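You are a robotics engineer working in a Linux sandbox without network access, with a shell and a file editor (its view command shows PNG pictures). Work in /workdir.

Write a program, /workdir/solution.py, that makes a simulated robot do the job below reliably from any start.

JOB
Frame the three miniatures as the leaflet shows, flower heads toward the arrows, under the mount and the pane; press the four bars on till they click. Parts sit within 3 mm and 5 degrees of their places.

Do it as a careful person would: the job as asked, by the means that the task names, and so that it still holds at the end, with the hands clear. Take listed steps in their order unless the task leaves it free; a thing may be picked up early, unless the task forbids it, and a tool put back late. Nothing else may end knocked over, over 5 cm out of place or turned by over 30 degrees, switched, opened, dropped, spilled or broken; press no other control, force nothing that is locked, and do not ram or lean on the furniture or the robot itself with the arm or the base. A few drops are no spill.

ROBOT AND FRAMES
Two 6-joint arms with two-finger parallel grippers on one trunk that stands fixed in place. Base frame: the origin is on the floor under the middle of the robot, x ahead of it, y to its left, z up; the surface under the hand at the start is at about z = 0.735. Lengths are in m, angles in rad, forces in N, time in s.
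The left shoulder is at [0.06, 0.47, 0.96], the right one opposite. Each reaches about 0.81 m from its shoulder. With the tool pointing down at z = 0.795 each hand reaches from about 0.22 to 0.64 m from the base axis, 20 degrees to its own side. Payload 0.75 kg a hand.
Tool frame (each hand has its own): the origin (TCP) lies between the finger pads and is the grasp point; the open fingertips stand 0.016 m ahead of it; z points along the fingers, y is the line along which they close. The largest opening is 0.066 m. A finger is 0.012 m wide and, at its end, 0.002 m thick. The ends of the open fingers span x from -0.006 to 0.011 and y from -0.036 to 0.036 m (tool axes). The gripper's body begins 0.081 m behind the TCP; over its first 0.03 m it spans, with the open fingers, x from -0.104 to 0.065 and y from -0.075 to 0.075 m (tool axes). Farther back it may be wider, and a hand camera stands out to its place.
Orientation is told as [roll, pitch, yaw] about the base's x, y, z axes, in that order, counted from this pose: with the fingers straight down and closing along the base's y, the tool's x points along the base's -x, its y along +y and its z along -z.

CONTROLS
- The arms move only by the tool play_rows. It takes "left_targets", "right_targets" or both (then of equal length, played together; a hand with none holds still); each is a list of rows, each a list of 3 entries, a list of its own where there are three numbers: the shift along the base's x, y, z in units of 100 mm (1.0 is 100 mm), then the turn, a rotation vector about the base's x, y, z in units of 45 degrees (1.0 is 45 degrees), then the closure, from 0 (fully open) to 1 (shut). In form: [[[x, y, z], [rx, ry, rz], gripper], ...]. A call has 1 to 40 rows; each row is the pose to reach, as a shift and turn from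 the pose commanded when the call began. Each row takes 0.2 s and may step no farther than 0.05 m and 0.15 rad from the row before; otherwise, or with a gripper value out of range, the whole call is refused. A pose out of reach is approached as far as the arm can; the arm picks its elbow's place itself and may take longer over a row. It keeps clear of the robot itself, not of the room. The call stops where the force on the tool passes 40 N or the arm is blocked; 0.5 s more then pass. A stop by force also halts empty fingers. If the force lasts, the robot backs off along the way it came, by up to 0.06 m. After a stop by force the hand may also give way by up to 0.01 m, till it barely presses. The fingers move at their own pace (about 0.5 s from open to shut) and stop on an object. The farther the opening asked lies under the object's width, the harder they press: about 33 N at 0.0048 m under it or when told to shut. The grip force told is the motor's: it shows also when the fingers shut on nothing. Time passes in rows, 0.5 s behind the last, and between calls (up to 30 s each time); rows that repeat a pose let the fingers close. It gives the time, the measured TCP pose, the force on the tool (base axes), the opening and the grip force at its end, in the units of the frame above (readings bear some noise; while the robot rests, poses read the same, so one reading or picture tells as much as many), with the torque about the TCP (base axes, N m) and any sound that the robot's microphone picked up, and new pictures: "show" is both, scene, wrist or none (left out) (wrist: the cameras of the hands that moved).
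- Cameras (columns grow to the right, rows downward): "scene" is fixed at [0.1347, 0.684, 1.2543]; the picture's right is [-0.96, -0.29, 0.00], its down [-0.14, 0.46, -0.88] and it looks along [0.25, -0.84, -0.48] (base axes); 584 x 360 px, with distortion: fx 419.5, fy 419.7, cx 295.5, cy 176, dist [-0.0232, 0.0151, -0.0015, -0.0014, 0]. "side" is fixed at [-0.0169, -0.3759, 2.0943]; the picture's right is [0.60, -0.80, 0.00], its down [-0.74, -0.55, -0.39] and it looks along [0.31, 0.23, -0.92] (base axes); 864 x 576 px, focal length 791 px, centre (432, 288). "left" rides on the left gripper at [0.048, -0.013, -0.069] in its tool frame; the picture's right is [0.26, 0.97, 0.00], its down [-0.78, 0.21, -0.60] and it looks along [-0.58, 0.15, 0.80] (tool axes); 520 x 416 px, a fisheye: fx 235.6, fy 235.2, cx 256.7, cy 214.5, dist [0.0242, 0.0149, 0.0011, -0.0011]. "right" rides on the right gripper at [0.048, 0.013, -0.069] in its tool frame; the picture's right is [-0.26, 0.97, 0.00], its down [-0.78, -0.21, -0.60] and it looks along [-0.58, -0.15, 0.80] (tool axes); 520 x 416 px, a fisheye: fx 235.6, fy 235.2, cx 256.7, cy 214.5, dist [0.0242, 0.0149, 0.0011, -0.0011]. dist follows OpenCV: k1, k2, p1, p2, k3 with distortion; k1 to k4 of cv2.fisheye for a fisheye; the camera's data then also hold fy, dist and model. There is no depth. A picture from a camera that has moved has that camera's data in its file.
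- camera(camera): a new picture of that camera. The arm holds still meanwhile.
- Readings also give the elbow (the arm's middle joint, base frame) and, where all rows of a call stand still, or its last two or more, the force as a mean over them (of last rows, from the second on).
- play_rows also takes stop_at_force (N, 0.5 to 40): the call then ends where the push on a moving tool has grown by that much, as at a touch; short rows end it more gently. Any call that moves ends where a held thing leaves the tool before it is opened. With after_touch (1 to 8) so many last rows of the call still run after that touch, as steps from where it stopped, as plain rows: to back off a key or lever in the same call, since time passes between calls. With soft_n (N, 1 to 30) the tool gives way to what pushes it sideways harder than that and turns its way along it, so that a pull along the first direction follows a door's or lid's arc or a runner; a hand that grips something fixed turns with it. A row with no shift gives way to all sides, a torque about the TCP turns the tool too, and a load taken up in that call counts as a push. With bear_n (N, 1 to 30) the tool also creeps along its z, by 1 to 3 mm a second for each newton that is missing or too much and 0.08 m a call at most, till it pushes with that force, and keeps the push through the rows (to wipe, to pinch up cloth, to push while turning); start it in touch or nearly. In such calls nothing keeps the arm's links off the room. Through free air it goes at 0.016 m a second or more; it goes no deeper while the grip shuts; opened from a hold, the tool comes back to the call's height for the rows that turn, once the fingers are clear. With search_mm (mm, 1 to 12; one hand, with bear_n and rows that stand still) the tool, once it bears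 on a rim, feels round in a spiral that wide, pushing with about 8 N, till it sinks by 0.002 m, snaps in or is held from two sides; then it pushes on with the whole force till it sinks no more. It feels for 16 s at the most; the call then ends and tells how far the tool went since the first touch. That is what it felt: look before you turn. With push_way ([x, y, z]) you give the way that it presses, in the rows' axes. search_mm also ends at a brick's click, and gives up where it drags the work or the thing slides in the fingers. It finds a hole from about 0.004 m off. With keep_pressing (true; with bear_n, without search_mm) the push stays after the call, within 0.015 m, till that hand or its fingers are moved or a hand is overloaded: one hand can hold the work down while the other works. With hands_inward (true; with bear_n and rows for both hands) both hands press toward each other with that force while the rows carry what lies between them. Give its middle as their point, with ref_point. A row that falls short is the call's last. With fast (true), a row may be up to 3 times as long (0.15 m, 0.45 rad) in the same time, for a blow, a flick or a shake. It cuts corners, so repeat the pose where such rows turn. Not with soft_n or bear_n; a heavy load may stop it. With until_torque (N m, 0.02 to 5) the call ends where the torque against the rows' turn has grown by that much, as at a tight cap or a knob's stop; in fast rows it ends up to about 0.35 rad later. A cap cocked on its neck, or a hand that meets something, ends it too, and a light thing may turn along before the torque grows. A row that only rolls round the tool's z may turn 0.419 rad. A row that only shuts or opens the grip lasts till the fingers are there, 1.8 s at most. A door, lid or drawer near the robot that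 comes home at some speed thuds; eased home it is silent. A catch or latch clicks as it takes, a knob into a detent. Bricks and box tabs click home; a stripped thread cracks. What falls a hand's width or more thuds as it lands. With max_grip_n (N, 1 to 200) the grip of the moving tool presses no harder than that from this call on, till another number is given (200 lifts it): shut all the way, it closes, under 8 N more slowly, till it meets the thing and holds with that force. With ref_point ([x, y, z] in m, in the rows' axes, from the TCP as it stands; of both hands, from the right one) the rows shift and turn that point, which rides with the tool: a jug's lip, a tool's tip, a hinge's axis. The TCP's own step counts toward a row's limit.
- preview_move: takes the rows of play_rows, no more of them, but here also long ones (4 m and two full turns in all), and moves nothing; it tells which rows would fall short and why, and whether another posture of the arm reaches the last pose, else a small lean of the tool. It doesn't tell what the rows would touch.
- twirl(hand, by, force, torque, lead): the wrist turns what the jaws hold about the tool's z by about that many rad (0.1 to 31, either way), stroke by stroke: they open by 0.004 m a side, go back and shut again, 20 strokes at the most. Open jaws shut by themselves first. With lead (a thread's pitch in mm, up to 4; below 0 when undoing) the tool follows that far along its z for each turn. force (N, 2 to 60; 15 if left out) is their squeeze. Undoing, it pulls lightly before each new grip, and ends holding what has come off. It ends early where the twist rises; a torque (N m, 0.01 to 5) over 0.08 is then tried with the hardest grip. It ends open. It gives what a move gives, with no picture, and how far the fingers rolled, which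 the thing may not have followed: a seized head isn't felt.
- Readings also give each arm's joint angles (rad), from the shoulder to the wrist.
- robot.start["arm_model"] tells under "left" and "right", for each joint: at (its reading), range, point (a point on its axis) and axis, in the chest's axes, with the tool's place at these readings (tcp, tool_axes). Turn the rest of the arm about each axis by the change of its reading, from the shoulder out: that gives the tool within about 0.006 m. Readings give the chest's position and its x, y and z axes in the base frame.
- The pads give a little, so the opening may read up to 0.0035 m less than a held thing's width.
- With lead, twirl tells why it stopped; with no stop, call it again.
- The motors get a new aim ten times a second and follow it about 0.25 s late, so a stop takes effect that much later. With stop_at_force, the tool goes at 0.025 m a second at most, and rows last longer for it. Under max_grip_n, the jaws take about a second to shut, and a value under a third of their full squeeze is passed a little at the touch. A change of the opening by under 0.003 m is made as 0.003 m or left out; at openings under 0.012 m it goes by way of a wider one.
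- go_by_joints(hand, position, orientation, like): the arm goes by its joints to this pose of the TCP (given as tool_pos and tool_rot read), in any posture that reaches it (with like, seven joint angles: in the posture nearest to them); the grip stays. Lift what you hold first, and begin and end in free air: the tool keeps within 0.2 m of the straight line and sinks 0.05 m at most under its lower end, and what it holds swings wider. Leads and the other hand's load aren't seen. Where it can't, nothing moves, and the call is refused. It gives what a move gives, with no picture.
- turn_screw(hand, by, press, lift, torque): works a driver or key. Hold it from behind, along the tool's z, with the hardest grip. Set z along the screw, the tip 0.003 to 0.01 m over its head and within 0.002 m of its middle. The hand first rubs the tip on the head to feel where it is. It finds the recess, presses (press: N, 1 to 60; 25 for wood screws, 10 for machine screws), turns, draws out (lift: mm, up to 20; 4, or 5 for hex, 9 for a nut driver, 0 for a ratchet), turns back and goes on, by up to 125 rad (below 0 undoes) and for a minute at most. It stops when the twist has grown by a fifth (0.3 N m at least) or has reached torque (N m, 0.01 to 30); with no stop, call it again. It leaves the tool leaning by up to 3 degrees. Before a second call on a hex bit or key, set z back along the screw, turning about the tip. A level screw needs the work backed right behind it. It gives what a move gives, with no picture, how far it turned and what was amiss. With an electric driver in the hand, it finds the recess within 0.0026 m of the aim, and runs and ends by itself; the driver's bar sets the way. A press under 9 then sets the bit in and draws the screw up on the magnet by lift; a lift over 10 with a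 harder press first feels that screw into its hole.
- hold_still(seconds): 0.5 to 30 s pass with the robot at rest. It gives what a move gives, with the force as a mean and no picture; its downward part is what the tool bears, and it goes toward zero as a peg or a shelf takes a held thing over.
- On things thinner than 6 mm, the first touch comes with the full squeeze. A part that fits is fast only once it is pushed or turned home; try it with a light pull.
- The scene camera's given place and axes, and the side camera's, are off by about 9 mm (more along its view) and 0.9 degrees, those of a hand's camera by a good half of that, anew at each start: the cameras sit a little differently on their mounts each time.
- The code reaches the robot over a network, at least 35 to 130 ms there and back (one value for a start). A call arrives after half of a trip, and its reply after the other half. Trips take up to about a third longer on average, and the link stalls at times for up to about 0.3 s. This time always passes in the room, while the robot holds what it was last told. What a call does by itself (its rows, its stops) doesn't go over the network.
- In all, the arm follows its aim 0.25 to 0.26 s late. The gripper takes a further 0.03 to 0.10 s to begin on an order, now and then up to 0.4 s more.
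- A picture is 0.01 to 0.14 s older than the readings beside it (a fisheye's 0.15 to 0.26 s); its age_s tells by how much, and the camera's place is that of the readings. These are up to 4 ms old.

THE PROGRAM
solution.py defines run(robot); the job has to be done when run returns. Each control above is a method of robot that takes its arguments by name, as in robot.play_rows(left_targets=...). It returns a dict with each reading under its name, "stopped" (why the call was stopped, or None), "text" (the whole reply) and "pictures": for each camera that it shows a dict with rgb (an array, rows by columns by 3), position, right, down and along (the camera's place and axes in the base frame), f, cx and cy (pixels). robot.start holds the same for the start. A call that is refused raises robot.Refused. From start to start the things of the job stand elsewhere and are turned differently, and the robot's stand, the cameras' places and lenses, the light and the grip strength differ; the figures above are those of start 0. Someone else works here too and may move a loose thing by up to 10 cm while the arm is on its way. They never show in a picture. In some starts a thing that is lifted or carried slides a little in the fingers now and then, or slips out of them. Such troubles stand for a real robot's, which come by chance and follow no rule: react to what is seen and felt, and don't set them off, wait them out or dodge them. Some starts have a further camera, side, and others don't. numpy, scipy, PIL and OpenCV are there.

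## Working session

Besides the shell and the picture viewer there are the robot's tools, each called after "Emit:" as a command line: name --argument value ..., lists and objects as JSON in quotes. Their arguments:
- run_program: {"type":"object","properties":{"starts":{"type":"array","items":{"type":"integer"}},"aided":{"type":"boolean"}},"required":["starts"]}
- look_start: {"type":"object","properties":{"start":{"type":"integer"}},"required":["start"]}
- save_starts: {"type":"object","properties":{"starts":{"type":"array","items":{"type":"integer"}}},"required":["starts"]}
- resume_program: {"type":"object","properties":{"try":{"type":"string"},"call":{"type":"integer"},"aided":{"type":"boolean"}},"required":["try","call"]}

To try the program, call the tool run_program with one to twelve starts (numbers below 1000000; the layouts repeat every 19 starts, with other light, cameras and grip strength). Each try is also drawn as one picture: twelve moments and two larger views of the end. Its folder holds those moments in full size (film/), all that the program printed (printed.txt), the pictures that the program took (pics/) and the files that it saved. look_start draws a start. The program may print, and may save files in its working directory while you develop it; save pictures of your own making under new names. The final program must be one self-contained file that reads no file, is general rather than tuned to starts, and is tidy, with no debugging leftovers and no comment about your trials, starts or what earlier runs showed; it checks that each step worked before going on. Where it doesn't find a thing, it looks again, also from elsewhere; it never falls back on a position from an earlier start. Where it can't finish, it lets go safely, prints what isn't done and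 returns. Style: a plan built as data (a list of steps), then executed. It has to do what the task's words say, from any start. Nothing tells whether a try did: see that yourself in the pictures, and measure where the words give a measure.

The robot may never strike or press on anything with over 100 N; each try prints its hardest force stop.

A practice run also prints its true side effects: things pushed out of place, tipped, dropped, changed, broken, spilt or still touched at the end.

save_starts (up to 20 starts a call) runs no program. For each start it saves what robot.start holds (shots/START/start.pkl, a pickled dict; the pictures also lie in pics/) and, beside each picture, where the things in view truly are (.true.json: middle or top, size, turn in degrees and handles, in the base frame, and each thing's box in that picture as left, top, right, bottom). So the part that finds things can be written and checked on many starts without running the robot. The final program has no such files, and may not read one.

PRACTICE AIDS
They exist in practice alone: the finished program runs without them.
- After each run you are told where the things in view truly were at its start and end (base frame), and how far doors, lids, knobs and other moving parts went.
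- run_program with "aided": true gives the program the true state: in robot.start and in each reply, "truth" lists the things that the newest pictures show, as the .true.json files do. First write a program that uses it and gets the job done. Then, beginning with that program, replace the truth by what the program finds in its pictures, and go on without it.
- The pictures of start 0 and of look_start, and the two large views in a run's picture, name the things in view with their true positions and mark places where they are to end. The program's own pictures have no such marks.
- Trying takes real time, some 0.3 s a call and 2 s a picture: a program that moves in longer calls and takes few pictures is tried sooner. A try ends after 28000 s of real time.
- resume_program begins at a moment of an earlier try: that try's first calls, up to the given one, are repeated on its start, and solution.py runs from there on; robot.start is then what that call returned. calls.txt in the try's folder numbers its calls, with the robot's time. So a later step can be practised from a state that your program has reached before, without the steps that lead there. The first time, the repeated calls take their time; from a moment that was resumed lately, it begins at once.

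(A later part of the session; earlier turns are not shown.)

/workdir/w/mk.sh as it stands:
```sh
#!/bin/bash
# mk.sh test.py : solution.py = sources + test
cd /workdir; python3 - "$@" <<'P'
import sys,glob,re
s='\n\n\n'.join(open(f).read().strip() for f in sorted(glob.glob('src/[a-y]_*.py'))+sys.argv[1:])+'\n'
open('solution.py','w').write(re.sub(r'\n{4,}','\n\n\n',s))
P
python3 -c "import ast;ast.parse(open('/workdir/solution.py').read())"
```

Emit:
run_program --starts '[278,283,321,316,302,308,309,116,126,253,260,265]' --aided true

```text
start 278: the program ran to its end; ended at 22 s after 14 calls; force stops 0; side effects: none; picture: runs/050_start278/film.png
truly, at the start (base frame, m): triple picture frame middle [0.445, -0.088, 0.751], turned -82.0 degrees; pink cosmos miniature middle [0.331, 0.122, 0.749], turned -87.0 degrees; purple agapanthus miniature middle [0.323, 0.281, 0.749], turned -87.0 degrees; yellow daisy miniature middle [0.327, 0.201, 0.749], turned -87.0 degrees; green window mount middle [0.412, 0.206, 0.75], turned -87.0 degrees; clear pane middle [0.501, 0.21, 0.75], turned -87.0 degrees; long frame bar middle [0.535, -0.439, 0.746], turned -172.0 degrees; long frame bar middle [0.395, -0.396, 0.747], turned -92.0 degrees; short frame bar middle [0.292, -0.054, 0.741], turned -27.0 degrees; short frame bar middle [0.321, -0.448, 0.747], turned -47.0 degrees; board for pictures middle [0.412, 0.206, 0.742], turned -87.0 degrees; leaflet middle [0.622, -0.085, 0.882], turned -90.0 degrees; board for frame bars middle [0.37, -0.395, 0.738], turned -92.0 degrees
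truly, at the end (base frame, m): triple picture frame middle [0.445, -0.088, 0.751], turned -82.0 degrees; pink cosmos miniature middle [0.331, 0.122, 0.749], turned -87.0 degrees; purple agapanthus miniature middle [0.323, 0.281, 0.749], turned -87.0 degrees; yellow daisy miniature middle [0.327, 0.201, 0.749], turned -87.0 degrees; green window mount middle [0.412, 0.206, 0.75], turned -87.0 degrees; clear pane middle [0.501, 0.21, 0.75], turned -87.0 degrees; long frame bar middle [0.535, -0.439, 0.746], turned -172.0 degrees; long frame bar middle [0.395, -0.396, 0.747], turned -92.0 degrees; short frame bar middle [0.292, -0.054, 0.741], turned -27.0 degrees; short frame bar middle [0.321, -0.448, 0.747], turned -47.0 degrees; board for frame bars middle [0.37, -0.395, 0.738], turned -92.0 degrees; board for pictures middle [0.412, 0.206, 0.742], turned -87.0 degrees
shift [27.7  0.3  2.8] [ 10.   -0.7   4.6   0.6   2.5  -2.3   2.  -16.6  18.1]
order [('pink m', -60), ('purple', 0), ('yellow', 60)] leaflet [562. -83. 736.]
Done.
robot time 22 real 21 cpu 5 looks 3

start 283: the program ran to its end; ended at 21 s after 10 calls; force stops 0; side effects: none; picture: runs/050_start283/film.png
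truly, at the start (base frame, m): triple picture frame middle [0.434, -0.127, 0.751], turned -98.0 degrees; pink cosmos miniature middle [0.317, 0.076, 0.749], turned -86.0 degrees; purple agapanthus miniature middle [0.306, 0.236, 0.749], turned -86.0 degrees; yellow daisy miniature middle [0.312, 0.156, 0.749], turned -86.0 degrees; green window mount middle [0.396, 0.161, 0.75], turned -86.0 degrees; clear pane middle [0.486, 0.167, 0.75], turned -86.0 degrees; long frame bar middle [0.484, -0.416, 0.747], turned -93.0 degrees; long frame bar middle [0.424, -0.412, 0.747], turned -93.0 degrees; short frame bar middle [0.594, -0.455, 0.741], turned -163.0 degrees; short frame bar middle [0.289, -0.09, 0.741], turned 135.0 degrees; board for frame bars middle [0.4, -0.411, 0.738], turned -93.0 degrees; board for pictures middle [0.396, 0.161, 0.742], turned -86.0 degrees; leaflet middle [0.614, -0.131, 0.882], turned -89.0 degrees; leaflet middle [0.624, -0.365, 1.417], turned -90.0 degrees
truly, at the end (base frame, m): triple picture frame middle [0.434, -0.127, 0.751], turned -98.0 degrees; pink cosmos miniature middle [0.317, 0.076, 0.749], turned -86.0 degrees; purple agapanthus miniature middle [0.306, 0.236, 0.749], turned -86.0 degrees; yellow daisy miniature middle [0.312, 0.156, 0.749], turned -86.0 degrees; green window mount middle [0.396, 0.161, 0.75], turned -86.0 degrees; clear pane middle [0.486, 0.167, 0.75], turned -86.0 degrees; long frame bar middle [0.484, -0.416, 0.747], turned -93.0 degrees; long frame bar middle [0.424, -0.412, 0.747], turned -93.0 degrees; short frame bar middle [0.594, -0.455, 0.741], turned -163.0 degrees; short frame bar middle [0.289, -0.09, 0.741], turned 135.0 degrees; board for frame bars middle [0.4, -0.411, 0.738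], turned -93.0 degrees; board for pictures middle [0.396, 0.161, 0.742], turned -86.0 degrees
shift [47.3  0.   1.6] [  8.5  -0.2   3.5   0.4   3.   -2.9   1.6 -13.1  14.3]
order [('pink m', -60), ('purple', 0), ('yellow', 60)] leaflet [ 561. -137.  736.]
Done.
robot time 21 real 21 cpu 5 looks 3

start 321: the program ran to its end; ended at 22 s after 10 calls; force stops 0; side effects: none; picture: runs/050_start321/film.png
truly, at the start (base frame, m): triple picture frame middle [0.434, -0.127, 0.751], turned -98.0 degrees; pink cosmos miniature middle [0.317, 0.076, 0.749], turned -86.0 degrees; purple agapanthus miniature middle [0.306, 0.236, 0.749], turned -86.0 degrees; yellow daisy miniature middle [0.312, 0.156, 0.749], turned -86.0 degrees; green window mount middle [0.396, 0.161, 0.75], turned -86.0 degrees; clear pane middle [0.486, 0.167, 0.75], turned -86.0 degrees; long frame bar middle [0.484, -0.416, 0.747], turned -93.0 degrees; long frame bar middle [0.424, -0.412, 0.747], turned -93.0 degrees; short frame bar middle [0.594, -0.455, 0.741], turned -163.0 degrees; short frame bar middle [0.289, -0.09, 0.741], turned 135.0 degrees; board for frame bars middle [0.4, -0.411, 0.738], turned -93.0 degrees; board for pictures middle [0.396, 0.161, 0.742], turned -86.0 degrees; leaflet middle [0.614, -0.131, 0.882], turned -89.0 degrees; leaflet middle [0.624, -0.365, 1.417], turned -90.0 degrees
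truly, at the end (base frame, m): triple picture frame middle [0.434, -0.127, 0.751], turned -98.0 degrees; pink cosmos miniature middle [0.317, 0.076, 0.749], turned -86.0 degrees; purple agapanthus miniature middle [0.306, 0.236, 0.749], turned -86.0 degrees; yellow daisy miniature middle [0.312, 0.156, 0.749], turned -86.0 degrees; green window mount middle [0.396, 0.161, 0.75], turned -86.0 degrees; clear pane middle [0.486, 0.167, 0.75], turned -86.0 degrees; long frame bar middle [0.484, -0.416, 0.747], turned -93.0 degrees; long frame bar middle [0.424, -0.412, 0.747], turned -93.0 degrees; short frame bar middle [0.594, -0.455, 0.741], turned -163.0 degrees; short frame bar middle [0.289, -0.09, 0.741], turned 135.0 degrees; board for frame bars middle [0.4, -0.411, 0.738], turned -93.0 degrees; board for pictures middle [0.396, 0.161, 0.742], turned -86.0 degrees
shift [52.3  0.1  1.7] [  9.2  -0.3   3.9   0.5   2.9  -2.8   1.7 -15.3  16.5]
order [('pink m', -60), ('purple', 0), ('yellow', 60)] leaflet [ 560. -137.  736.]
Done.
robot time 22 real 20 cpu 5 looks 3

start 316: the program ran to its end; ended at 22 s after 14 calls; force stops 0; side effects: none; picture: runs/050_start316/film.png
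truly, at the start (base frame, m): triple picture frame middle [0.445, -0.088, 0.751], turned -82.0 degrees; pink cosmos miniature middle [0.331, 0.122, 0.749], turned -87.0 degrees; purple agapanthus miniature middle [0.323, 0.281, 0.749], turned -87.0 degrees; yellow daisy miniature middle [0.327, 0.201, 0.749], turned -87.0 degrees; green window mount middle [0.412, 0.206, 0.75], turned -87.0 degrees; clear pane middle [0.501, 0.21, 0.75], turned -87.0 degrees; long frame bar middle [0.535, -0.439, 0.746], turned -172.0 degrees; long frame bar middle [0.395, -0.396, 0.747], turned -92.0 degrees; short frame bar middle [0.292, -0.054, 0.741], turned -27.0 degrees; short frame bar middle [0.321, -0.448, 0.747], turned -47.0 degrees; board for pictures middle [0.412, 0.206, 0.742], turned -87.0 degrees; leaflet middle [0.622, -0.085, 0.882], turned -90.0 degrees; board for frame bars middle [0.37, -0.395, 0.738], turned -92.0 degrees
truly, at the end (base frame, m): triple picture frame middle [0.445, -0.088, 0.751], turned -82.0 degrees; pink cosmos miniature middle [0.331, 0.122, 0.749], turned -87.0 degrees; purple agapanthus miniature middle [0.323, 0.281, 0.749], turned -87.0 degrees; yellow daisy miniature middle [0.327, 0.201, 0.749], turned -87.0 degrees; green window mount middle [0.412, 0.206, 0.75], turned -87.0 degrees; clear pane middle [0.501, 0.21, 0.75], turned -87.0 degrees; long frame bar middle [0.535, -0.439, 0.746], turned -172.0 degrees; long frame bar middle [0.395, -0.396, 0.747], turned -92.0 degrees; short frame bar middle [0.292, -0.054, 0.741], turned -27.0 degrees; short frame bar middle [0.321, -0.448, 0.747], turned -47.0 degrees; board for frame bars middle [0.37, -0.395, 0.738], turned -92.0 degrees; board for pictures middle [0.412,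 0.206, 0.742], turned -87.0 degrees
shift [51.6  0.2  1.8] [  8.9  -0.6   4.1   0.7   3.   -2.9   1.6 -14.6  15.8]
order [('pink m', -60), ('purple', 0), ('yellow', 60)] leaflet [562. -83. 736.]
Done.
robot time 22 real 22 cpu 5 looks 3

start 302: the program ran to its end; ended at 33 s after 22 calls; force stops 0; side effects: none; picture: runs/050_start302/film.png
truly, at the start (base frame, m): triple picture frame middle [0.434, -0.127, 0.751], turned -98.0 degrees; pink cosmos miniature middle [0.317, 0.076, 0.749], turned -86.0 degrees; purple agapanthus miniature middle [0.306, 0.236, 0.749], turned -86.0 degrees; yellow daisy miniature middle [0.312, 0.156, 0.749], turned -86.0 degrees; green window mount middle [0.396, 0.161, 0.75], turned -86.0 degrees; clear pane middle [0.486, 0.167, 0.75], turned -86.0 degrees; long frame bar middle [0.484, -0.416, 0.747], turned -93.0 degrees; long frame bar middle [0.424, -0.412, 0.747], turned -93.0 degrees; short frame bar middle [0.594, -0.455, 0.741], turned -163.0 degrees; short frame bar middle [0.289, -0.09, 0.741], turned 135.0 degrees; board for frame bars middle [0.4, -0.411, 0.738], turned -93.0 degrees; leaflet middle [0.614, -0.131, 0.882], turned -89.0 degrees; board for pictures middle [0.396, 0.161, 0.742], turned -86.0 degrees; leaflet middle [0.624, -0.365, 1.417], turned -90.0 degrees
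truly, at the end (base frame, m): triple picture frame middle [0.434, -0.127, 0.751], turned -98.0 degrees; pink cosmos miniature middle [0.317, 0.076, 0.749], turned -86.0 degrees; purple agapanthus miniature middle [0.306, 0.236, 0.749], turned -86.0 degrees; yellow daisy miniature middle [0.312, 0.156, 0.749], turned -86.0 degrees; green window mount middle [0.396, 0.161, 0.75], turned -86.0 degrees; clear pane middle [0.486, 0.167, 0.75], turned -86.0 degrees; long frame bar middle [0.484, -0.416, 0.747], turned -93.0 degrees; long frame bar middle [0.424, -0.412, 0.747], turned -93.0 degrees; short frame bar middle [0.594, -0.455, 0.741], turned -163.0 degrees; short frame bar middle [0.289, -0.09, 0.741], turned 135.0 degrees; board for frame bars middle [0.4, -0.411, 0.738], turned -93.0 degrees; board for pictures middle [0.396, 0.161, 0.742], turned -86.0 degrees
shift [ 0.  -0.1  1. ] [  8.6  -0.4   3.8   0.6   2.9  -2.8   2.  -14.7  16.1]
order [('pink m', -60), ('purple', 0), ('yellow', 60)] leaflet [ 559. -138.  737.]
Done.
robot time 32 real 33 cpu 6 looks 5

start 308: the program ran to its end; ended at 22 s after 14 calls; force stops 0; side effects: none; picture: runs/050_start308/film.png
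truly, at the start (base frame, m): triple picture frame middle [0.496, -0.025, 0.751], turned -92.0 degrees; pink cosmos miniature middle [0.37, 0.168, 0.749], turned -87.0 degrees; purple agapanthus miniature middle [0.362, 0.328, 0.749], turned -87.0 degrees; yellow daisy miniature middle [0.366, 0.248, 0.749], turned -87.0 degrees; green window mount middle [0.451, 0.252, 0.75], turned -87.0 degrees; clear pane middle [0.541, 0.257, 0.75], turned -87.0 degrees; long frame bar middle [0.543, -0.378, 0.747], turned -93.0 degrees; long frame bar middle [0.477, -0.33, 0.747], turned -87.0 degrees; short frame bar middle [0.33, -0.137, 0.741], turned 35.0 degrees; short frame bar middle [0.395, -0.092, 0.741], turned 141.0 degrees; board for frame bars middle [0.452, -0.331, 0.738], turned -87.0 degrees; leaflet middle [0.666, -0.045, 0.882], turned -88.0 degrees; board for pictures middle [0.451, 0.252, 0.742], turned -87.0 degrees
truly, at the end (base frame, m): triple picture frame middle [0.496, -0.025, 0.751], turned -92.0 degrees; pink cosmos miniature middle [0.37, 0.168, 0.749], turned -87.0 degrees; purple agapanthus miniature middle [0.362, 0.328, 0.749], turned -87.0 degrees; yellow daisy miniature middle [0.366, 0.248, 0.749], turned -87.0 degrees; green window mount middle [0.451, 0.252, 0.75], turned -87.0 degrees; clear pane middle [0.541, 0.257, 0.75], turned -87.0 degrees; long frame bar middle [0.543, -0.378, 0.747], turned -93.0 degrees; long frame bar middle [0.477, -0.33, 0.747], turned -87.0 degrees; short frame bar middle [0.33, -0.137, 0.741], turned 35.0 degrees; short frame bar middle [0.395, -0.092, 0.741], turned 141.0 degrees; board for frame bars middle [0.452, -0.331, 0.738], turned -87.0 degrees; board for pictures middle [0.451, 0.252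, 0.742], turned -87.0 degrees
shift [51.   0.1  2.6] [  9.3  -0.5   4.2   0.6   3.1  -3.    1.8 -14.6  15.8]
order [('pink m', -60), ('purple', 0), ('yellow', 60)] leaflet [606. -58. 736.]
Done.
robot time 22 real 22 cpu 5 looks 3

start 309: the program ran to its end; ended at 21 s after 10 calls; force stops 0; side effects: none; picture: runs/050_start309/film.png
truly, at the start (base frame, m): triple picture frame middle [0.412, -0.073, 0.751], turned -91.0 degrees; pink cosmos miniature middle [0.31, 0.134, 0.749], turned -94.0 degrees; purple agapanthus miniature middle [0.322, 0.293, 0.749], turned -94.0 degrees; yellow daisy miniature middle [0.316, 0.214, 0.749], turned -94.0 degrees; green window mount middle [0.401, 0.207, 0.75], turned -94.0 degrees; clear pane middle [0.491, 0.2, 0.75], turned -94.0 degrees; long frame bar middle [0.244, -0.378, 0.741], turned 89.0 degrees; long frame bar middle [0.425, -0.37, 0.747], turned -90.0 degrees; short frame bar middle [0.532, -0.37, 0.745], turned -172.0 degrees; short frame bar middle [0.364, -0.287, 0.747], turned -81.0 degrees; leaflet middle [0.615, -0.081, 0.882], turned -89.0 degrees; board for frame bars middle [0.4, -0.37, 0.738], turned -90.0 degrees; board for pictures middle [0.401, 0.207, 0.742], turned -94.0 degrees
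truly, at the end (base frame, m): triple picture frame middle [0.412, -0.073, 0.751], turned -91.0 degrees; pink cosmos miniature middle [0.31, 0.134, 0.749], turned -94.0 degrees; purple agapanthus miniature middle [0.322, 0.293, 0.749], turned -94.0 degrees; yellow daisy miniature middle [0.316, 0.214, 0.749], turned -94.0 degrees; green window mount middle [0.401, 0.207, 0.75], turned -94.0 degrees; clear pane middle [0.491, 0.2, 0.75], turned -94.0 degrees; long frame bar middle [0.244, -0.378, 0.741], turned 89.0 degrees; long frame bar middle [0.425, -0.37, 0.747], turned -90.0 degrees; short frame bar middle [0.532, -0.37, 0.745], turned -172.0 degrees; short frame bar middle [0.364, -0.287, 0.747], turned -81.0 degrees; board for frame bars middle [0.4, -0.37, 0.738], turned -90.0 degrees; board for pictures middle [0.401, 0.207, 0.742], turned -94.0 degrees
shift [51.7  0.2  2.1] [  9.6  -0.5   4.2   0.9   3.   -2.8   1.9 -16.6  18. ]
order [('pink m', -60), ('purple', 0), ('yellow', 60)] leaflet [557. -87. 736.]
Done.
robot time 21 real 20 cpu 5 looks 3

start 116: the program ran to its end; ended at 26 s after 16 calls; force stops 0; side effects: none; picture: runs/050_start116/film.png
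truly, at the start (base frame, m): triple picture frame middle [0.416, -0.122, 0.751], turned -86.0 degrees; pink cosmos miniature middle [0.306, 0.08, 0.749], turned -89.0 degrees; purple agapanthus miniature middle [0.302, 0.24, 0.749], turned -89.0 degrees; yellow daisy miniature middle [0.304, 0.16, 0.749], turned -89.0 degrees; green window mount middle [0.389, 0.162, 0.75], turned -89.0 degrees; clear pane middle [0.479, 0.164, 0.75], turned -89.0 degrees; long frame bar middle [0.553, -0.5, 0.746], turned -129.0 degrees; long frame bar middle [0.425, -0.438, 0.747], turned -93.0 degrees; short frame bar middle [0.289, -0.076, 0.741], turned -170.0 degrees; short frame bar middle [0.323, -0.3, 0.747], turned 102.0 degrees; leaflet middle [0.616, -0.132, 0.882], turned -91.0 degrees; board for pictures middle [0.389, 0.162, 0.742], turned -89.0 degrees; board for frame bars middle [0.4, -0.437, 0.738], turned -93.0 degrees
truly, at the end (base frame, m): triple picture frame middle [0.416, -0.122, 0.751], turned -86.0 degrees; pink cosmos miniature middle [0.306, 0.08, 0.749], turned -89.0 degrees; purple agapanthus miniature middle [0.302, 0.24, 0.749], turned -89.0 degrees; yellow daisy miniature middle [0.304, 0.16, 0.749], turned -89.0 degrees; green window mount middle [0.389, 0.162, 0.75], turned -89.0 degrees; clear pane middle [0.479, 0.164, 0.75], turned -89.0 degrees; long frame bar middle [0.553, -0.5, 0.746], turned -129.0 degrees; long frame bar middle [0.425, -0.438, 0.747], turned -93.0 degrees; short frame bar middle [0.289, -0.076, 0.741], turned -170.0 degrees; short frame bar middle [0.323, -0.3, 0.747], turned 102.0 degrees; board for frame bars middle [0.4, -0.437, 0.738], turned -93.0 degrees; board for pictures middle [0.389, 0.162, 0.742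], turned -89.0 degrees
shift [ 0.  -0.   1.4] [ 10.7  -0.9   5.1   0.6   2.9  -2.8   1.8 -18.6  20. ]
order [('pink m', -60), ('purple', 0), ('yellow', 60)] leaflet [ 559. -131.  737.]
Done.
robot time 26 real 28 cpu 6 looks 5

start 126: the program ran to its end; ended at 20 s after 10 calls; force stops 0; side effects: none; picture: runs/050_start126/film.png
truly, at the start (base frame, m): triple picture frame middle [0.445, -0.088, 0.751], turned -82.0 degrees; pink cosmos miniature middle [0.331, 0.122, 0.749], turned -87.0 degrees; purple agapanthus miniature middle [0.323, 0.281, 0.749], turned -87.0 degrees; yellow daisy miniature middle [0.327, 0.201, 0.749], turned -87.0 degrees; green window mount middle [0.412, 0.206, 0.75], turned -87.0 degrees; clear pane middle [0.501, 0.21, 0.75], turned -87.0 degrees; long frame bar middle [0.535, -0.439, 0.746], turned -172.0 degrees; long frame bar middle [0.395, -0.396, 0.747], turned -92.0 degrees; short frame bar middle [0.292, -0.054, 0.741], turned -27.0 degrees; short frame bar middle [0.321, -0.448, 0.747], turned -47.0 degrees; board for pictures middle [0.412, 0.206, 0.742], turned -87.0 degrees; leaflet middle [0.622, -0.085, 0.882], turned -90.0 degrees; board for frame bars middle [0.37, -0.395, 0.738], turned -92.0 degrees
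truly, at the end (base frame, m): triple picture frame middle [0.445, -0.088, 0.751], turned -82.0 degrees; pink cosmos miniature middle [0.331, 0.122, 0.749], turned -87.0 degrees; purple agapanthus miniature middle [0.323, 0.281, 0.749], turned -87.0 degrees; yellow daisy miniature middle [0.327, 0.201, 0.749], turned -87.0 degrees; green window mount middle [0.412, 0.206, 0.75], turned -87.0 degrees; clear pane middle [0.501, 0.21, 0.75], turned -87.0 degrees; long frame bar middle [0.535, -0.439, 0.746], turned -172.0 degrees; long frame bar middle [0.395, -0.396, 0.747], turned -92.0 degrees; short frame bar middle [0.292, -0.054, 0.741], turned -27.0 degrees; short frame bar middle [0.321, -0.448, 0.747], turned -47.0 degrees; board for frame bars middle [0.37, -0.395, 0.738], turned -92.0 degrees; board for pictures middle [0.412, 0.206, 0.742], turned -87.0 degrees
shift [28.   0.2  2. ] [ 10.4  -0.4   4.4   0.5   3.   -2.9   1.9 -17.1  18.5]
order [('pink m', -60), ('purple', 0), ('yellow', 60)] leaflet [563. -84. 736.]
Done.
robot time 20 real 18 cpu 4 looks 3

start 253: the program ran to its end; ended at 21 s after 12 calls; force stops 0; side effects: none; picture: runs/050_start253/film.png
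truly, at the start (base frame, m): triple picture frame middle [0.501, -0.076, 0.751], turned -96.0 degrees; pink cosmos miniature middle [0.428, 0.127, 0.749], turned -86.0 degrees; purple agapanthus miniature middle [0.416, 0.287, 0.749], turned -86.0 degrees; yellow daisy miniature middle [0.422, 0.207, 0.749], turned -86.0 degrees; green window mount middle [0.507, 0.213, 0.75], turned -86.0 degrees; clear pane middle [0.597, 0.219, 0.75], turned -86.0 degrees; long frame bar middle [0.604, -0.431, 0.747], turned -127.0 degrees; long frame bar middle [0.508, -0.378, 0.747], turned -92.0 degrees; short frame bar middle [0.403, -0.395, 0.747], turned -131.0 degrees; short frame bar middle [0.604, -0.156, 0.741], turned 101.0 degrees; board for pictures middle [0.507, 0.213, 0.742], turned -86.0 degrees; board for frame bars middle [0.483, -0.378, 0.738], turned -92.0 degrees; leaflet middle [0.722, -0.085, 0.882], turned -90.0 degrees
truly, at the end (base frame, m): triple picture frame middle [0.501, -0.076, 0.751], turned -96.0 degrees; pink cosmos miniature middle [0.428, 0.127, 0.749], turned -86.0 degrees; purple agapanthus miniature middle [0.416, 0.287, 0.749], turned -86.0 degrees; yellow daisy miniature middle [0.422, 0.207, 0.749], turned -86.0 degrees; green window mount middle [0.507, 0.213, 0.75], turned -86.0 degrees; clear pane middle [0.597, 0.219, 0.75], turned -86.0 degrees; long frame bar middle [0.604, -0.431, 0.747], turned -127.0 degrees; long frame bar middle [0.508, -0.378, 0.747], turned -92.0 degrees; short frame bar middle [0.403, -0.395, 0.747], turned -131.0 degrees; short frame bar middle [0.604, -0.156, 0.741], turned 101.0 degrees; board for frame bars middle [0.483, -0.378, 0.738], turned -92.0 degrees; board for pictures middle [0.507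, 0.213, 0.742], turned -86.0 degrees
shift [ 0.  -0.   0.5] [  7.8  -0.3   3.3   0.4   2.6  -2.6   1.7 -13.5  14.7]
order [('pink m', -60), ('purple', 0), ('yellow', 60)] leaflet [656. -77. 736.]
Done.
robot time 21 real 22 cpu 5 looks 3

start 260: the program ran to its end; ended at 21 s after 12 calls; force stops 0; side effects: none; picture: runs/050_start260/film.png
truly, at the start (base frame, m): triple picture frame middle [0.464, -0.032, 0.751], turned -88.0 degrees; pink cosmos miniature middle [0.378, 0.164, 0.749], turned -81.0 degrees; purple agapanthus miniature middle [0.353, 0.322, 0.749], turned -81.0 degrees; yellow daisy miniature middle [0.365, 0.243, 0.749], turned -81.0 degrees; green window mount middle [0.449, 0.256, 0.75], turned -81.0 degrees; clear pane middle [0.538, 0.27, 0.75], turned -81.0 degrees; long frame bar middle [0.558, -0.257, 0.747], turned -87.0 degrees; long frame bar middle [0.471, -0.307, 0.747], turned -89.0 degrees; short frame bar middle [0.305, -0.121, 0.741], turned -96.0 degrees; short frame bar middle [0.28, -0.268, 0.741], turned 21.0 degrees; board for pictures middle [0.449, 0.256, 0.742], turned -81.0 degrees; board for frame bars middle [0.446, -0.307, 0.738], turned -89.0 degrees; leaflet middle [0.672, -0.035, 0.882], turned -90.0 degrees
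truly, at the end (base frame, m): triple picture frame middle [0.464, -0.032, 0.751], turned -88.0 degrees; pink cosmos miniature middle [0.378, 0.164, 0.749], turned -81.0 degrees; purple agapanthus miniature middle [0.353, 0.322, 0.749], turned -81.0 degrees; yellow daisy miniature middle [0.365, 0.243, 0.749], turned -81.0 degrees; green window mount middle [0.449, 0.256, 0.75], turned -81.0 degrees; clear pane middle [0.538, 0.27, 0.75], turned -81.0 degrees; long frame bar middle [0.558, -0.257, 0.747], turned -87.0 degrees; long frame bar middle [0.471, -0.307, 0.747], turned -89.0 degrees; short frame bar middle [0.305, -0.121, 0.741], turned -96.0 degrees; short frame bar middle [0.28, -0.268, 0.741], turned 21.0 degrees; board for frame bars middle [0.446, -0.307, 0.738], turned -89.0 degrees; board for pictures middle [0.449, 0.256, 0.742], turned -81.0 degrees
shift [0.  0.1 1.2] [  9.8  -0.7   4.6   0.8   2.8  -2.7   1.6 -17.1  18.4]
order [('pink m', -60), ('purple', 0), ('yellow', 60)] leaflet [623. -43. 736.]
Done.
robot time 21 real 23 cpu 5 looks 3

start 265: the program ran to its end; ended at 19 s after 8 calls; force stops 0; side effects: none; picture: runs/050_start265/film.png
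truly, at the start (base frame, m): triple picture frame middle [0.484, 0.026, 0.751], turned -88.0 degrees; pink cosmos miniature middle [0.334, 0.225, 0.749], turned -91.0 degrees; purple agapanthus miniature middle [0.337, 0.385, 0.749], turned -91.0 degrees; yellow daisy miniature middle [0.336, 0.305, 0.749], turned -91.0 degrees; green window mount middle [0.421, 0.303, 0.75], turned -91.0 degrees; clear pane middle [0.511, 0.301, 0.75], turned -91.0 degrees; long frame bar middle [0.578, -0.309, 0.747], turned -53.0 degrees; long frame bar middle [0.462, -0.248, 0.747], turned -89.0 degrees; short frame bar middle [0.341, 0.051, 0.741], turned 168.0 degrees; short frame bar middle [0.397, -0.348, 0.747], turned 85.0 degrees; board for pictures middle [0.421, 0.303, 0.742], turned -91.0 degrees; board for frame bars middle [0.437, -0.248, 0.738], turned -89.0 degrees; leaflet middle [0.662, 0.019, 0.882], turned -91.0 degrees
truly, at the end (base frame, m): triple picture frame middle [0.484, 0.026, 0.751], turned -88.0 degrees; pink cosmos miniature middle [0.334, 0.225, 0.749], turned -91.0 degrees; purple agapanthus miniature middle [0.337, 0.385, 0.749], turned -91.0 degrees; yellow daisy miniature middle [0.336, 0.305, 0.749], turned -91.0 degrees; green window mount middle [0.421, 0.303, 0.75], turned -91.0 degrees; clear pane middle [0.511, 0.301, 0.75], turned -91.0 degrees; long frame bar middle [0.578, -0.309, 0.747], turned -53.0 degrees; long frame bar middle [0.462, -0.248, 0.747], turned -89.0 degrees; short frame bar middle [0.341, 0.051, 0.741], turned 168.0 degrees; short frame bar middle [0.397, -0.348, 0.747], turned 85.0 degrees; board for pictures middle [0.421, 0.303, 0.742], turned -91.0 degrees; board for frame bars middle [0.437, -0.248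, 0.738], turned -89.0 degrees
shift [ 0.1 -0.   0.9] [  9.   -0.4   4.    0.5   3.1  -3.1   1.9 -14.4  15.8]
order [('pink m', -60), ('purple', 0), ('yellow', 60)] leaflet [603.  22. 736.]
Done.
robot time 19 real 18 cpu 5 looks 3
```

```bash
cd /workdir; ls runs/050_start283 runs/050_start283/pics | head -40; cat runs/050_start283/log.txt; w/mk.sh; awk 'length>120' solution.py; wc -l solution.py; python -m pyflakes solution.py 2>&1 | head
```

```text
runs/050_start283:
L001.jpg
L001.pkl
L002.jpg
L002.pkl
L003.jpg
L003.pkl
calls.txt
film
film.png
log.txt
moves.pkl
pics
printed.txt
solution.py

runs/050_start283/pics:
000_left.json
000_left.png
000_right.json
000_right.png
000_scene.json
000_scene.png
000_side.json
000_side.png
004_right.json
004_right.png
007_right.json
007_right.png
009_right.json
009_right.png
011_right.json
011_right.png
 L1 t=8 c3 n0 
   found frame [ 441.4 -127.6  735. ] -97 tilt 0
 L2 t=11 c5 n0 frame:184/0.95(1.2mm,0.3d)
   found leaflet [560.2 -86.7 736. ] -89 tilt 75
 L3 t=16 c9 n0 frame:167/0.96(4.8mm,0.9d)
drawing shift [47.3  0.   1.6]
   hues [[9.0, -0.0, 3.0], [0.0, 3.0, -3.0], [2.0, -13.0, 14.0]]
order [('pink m', -60), ('purple', 0), ('yellow', 60)] leaflet [ 561. -137.  736.]
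Done.
robot time 21 real 21 cpu 5 looks 3
2451 solution.py
python3.13: No module named pyflakes
```

View /workdir/runs/050_start283/L003.jpg

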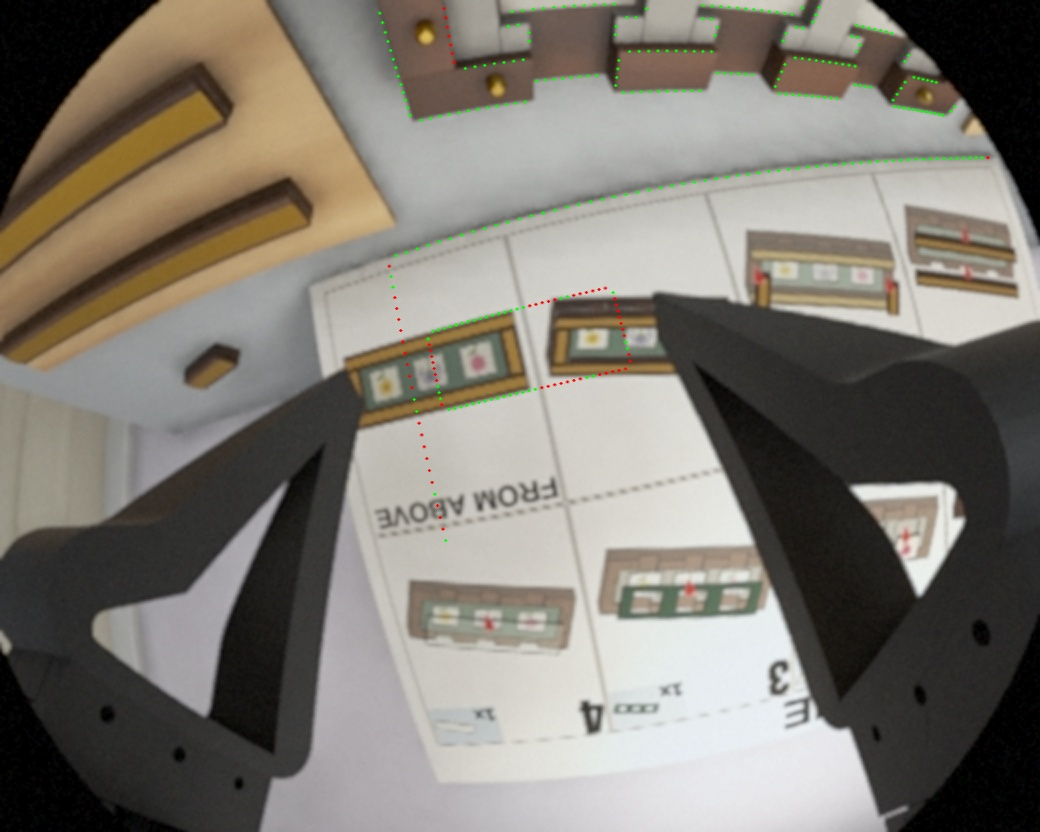

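View /workdir/start0/pics/000_side.png

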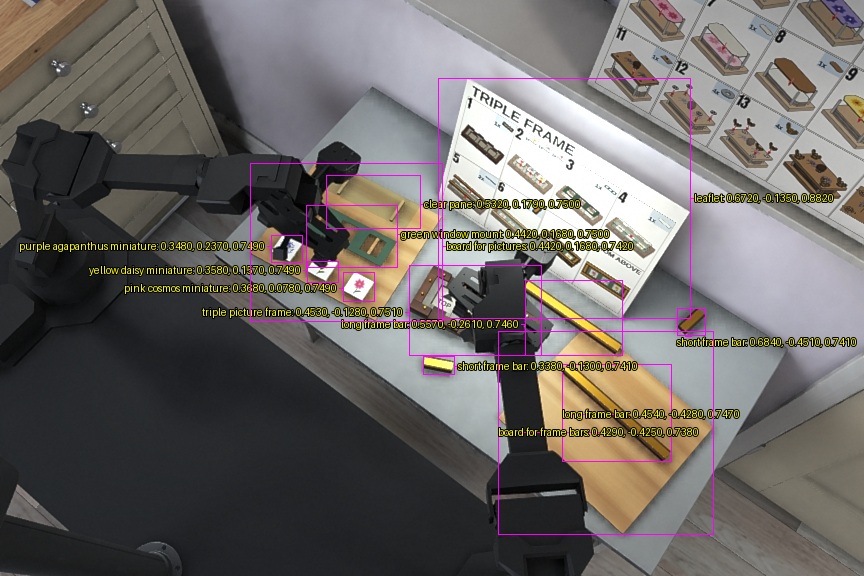

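```bash
cd /workdir; w/mk.sh; cp solution.py w/final_051.py; rm -rf w/old15; cp -r src w/old15; grep -n "DBG\|truth\|pickle\|open(" solution.py | head
```

```text
(no output)
```

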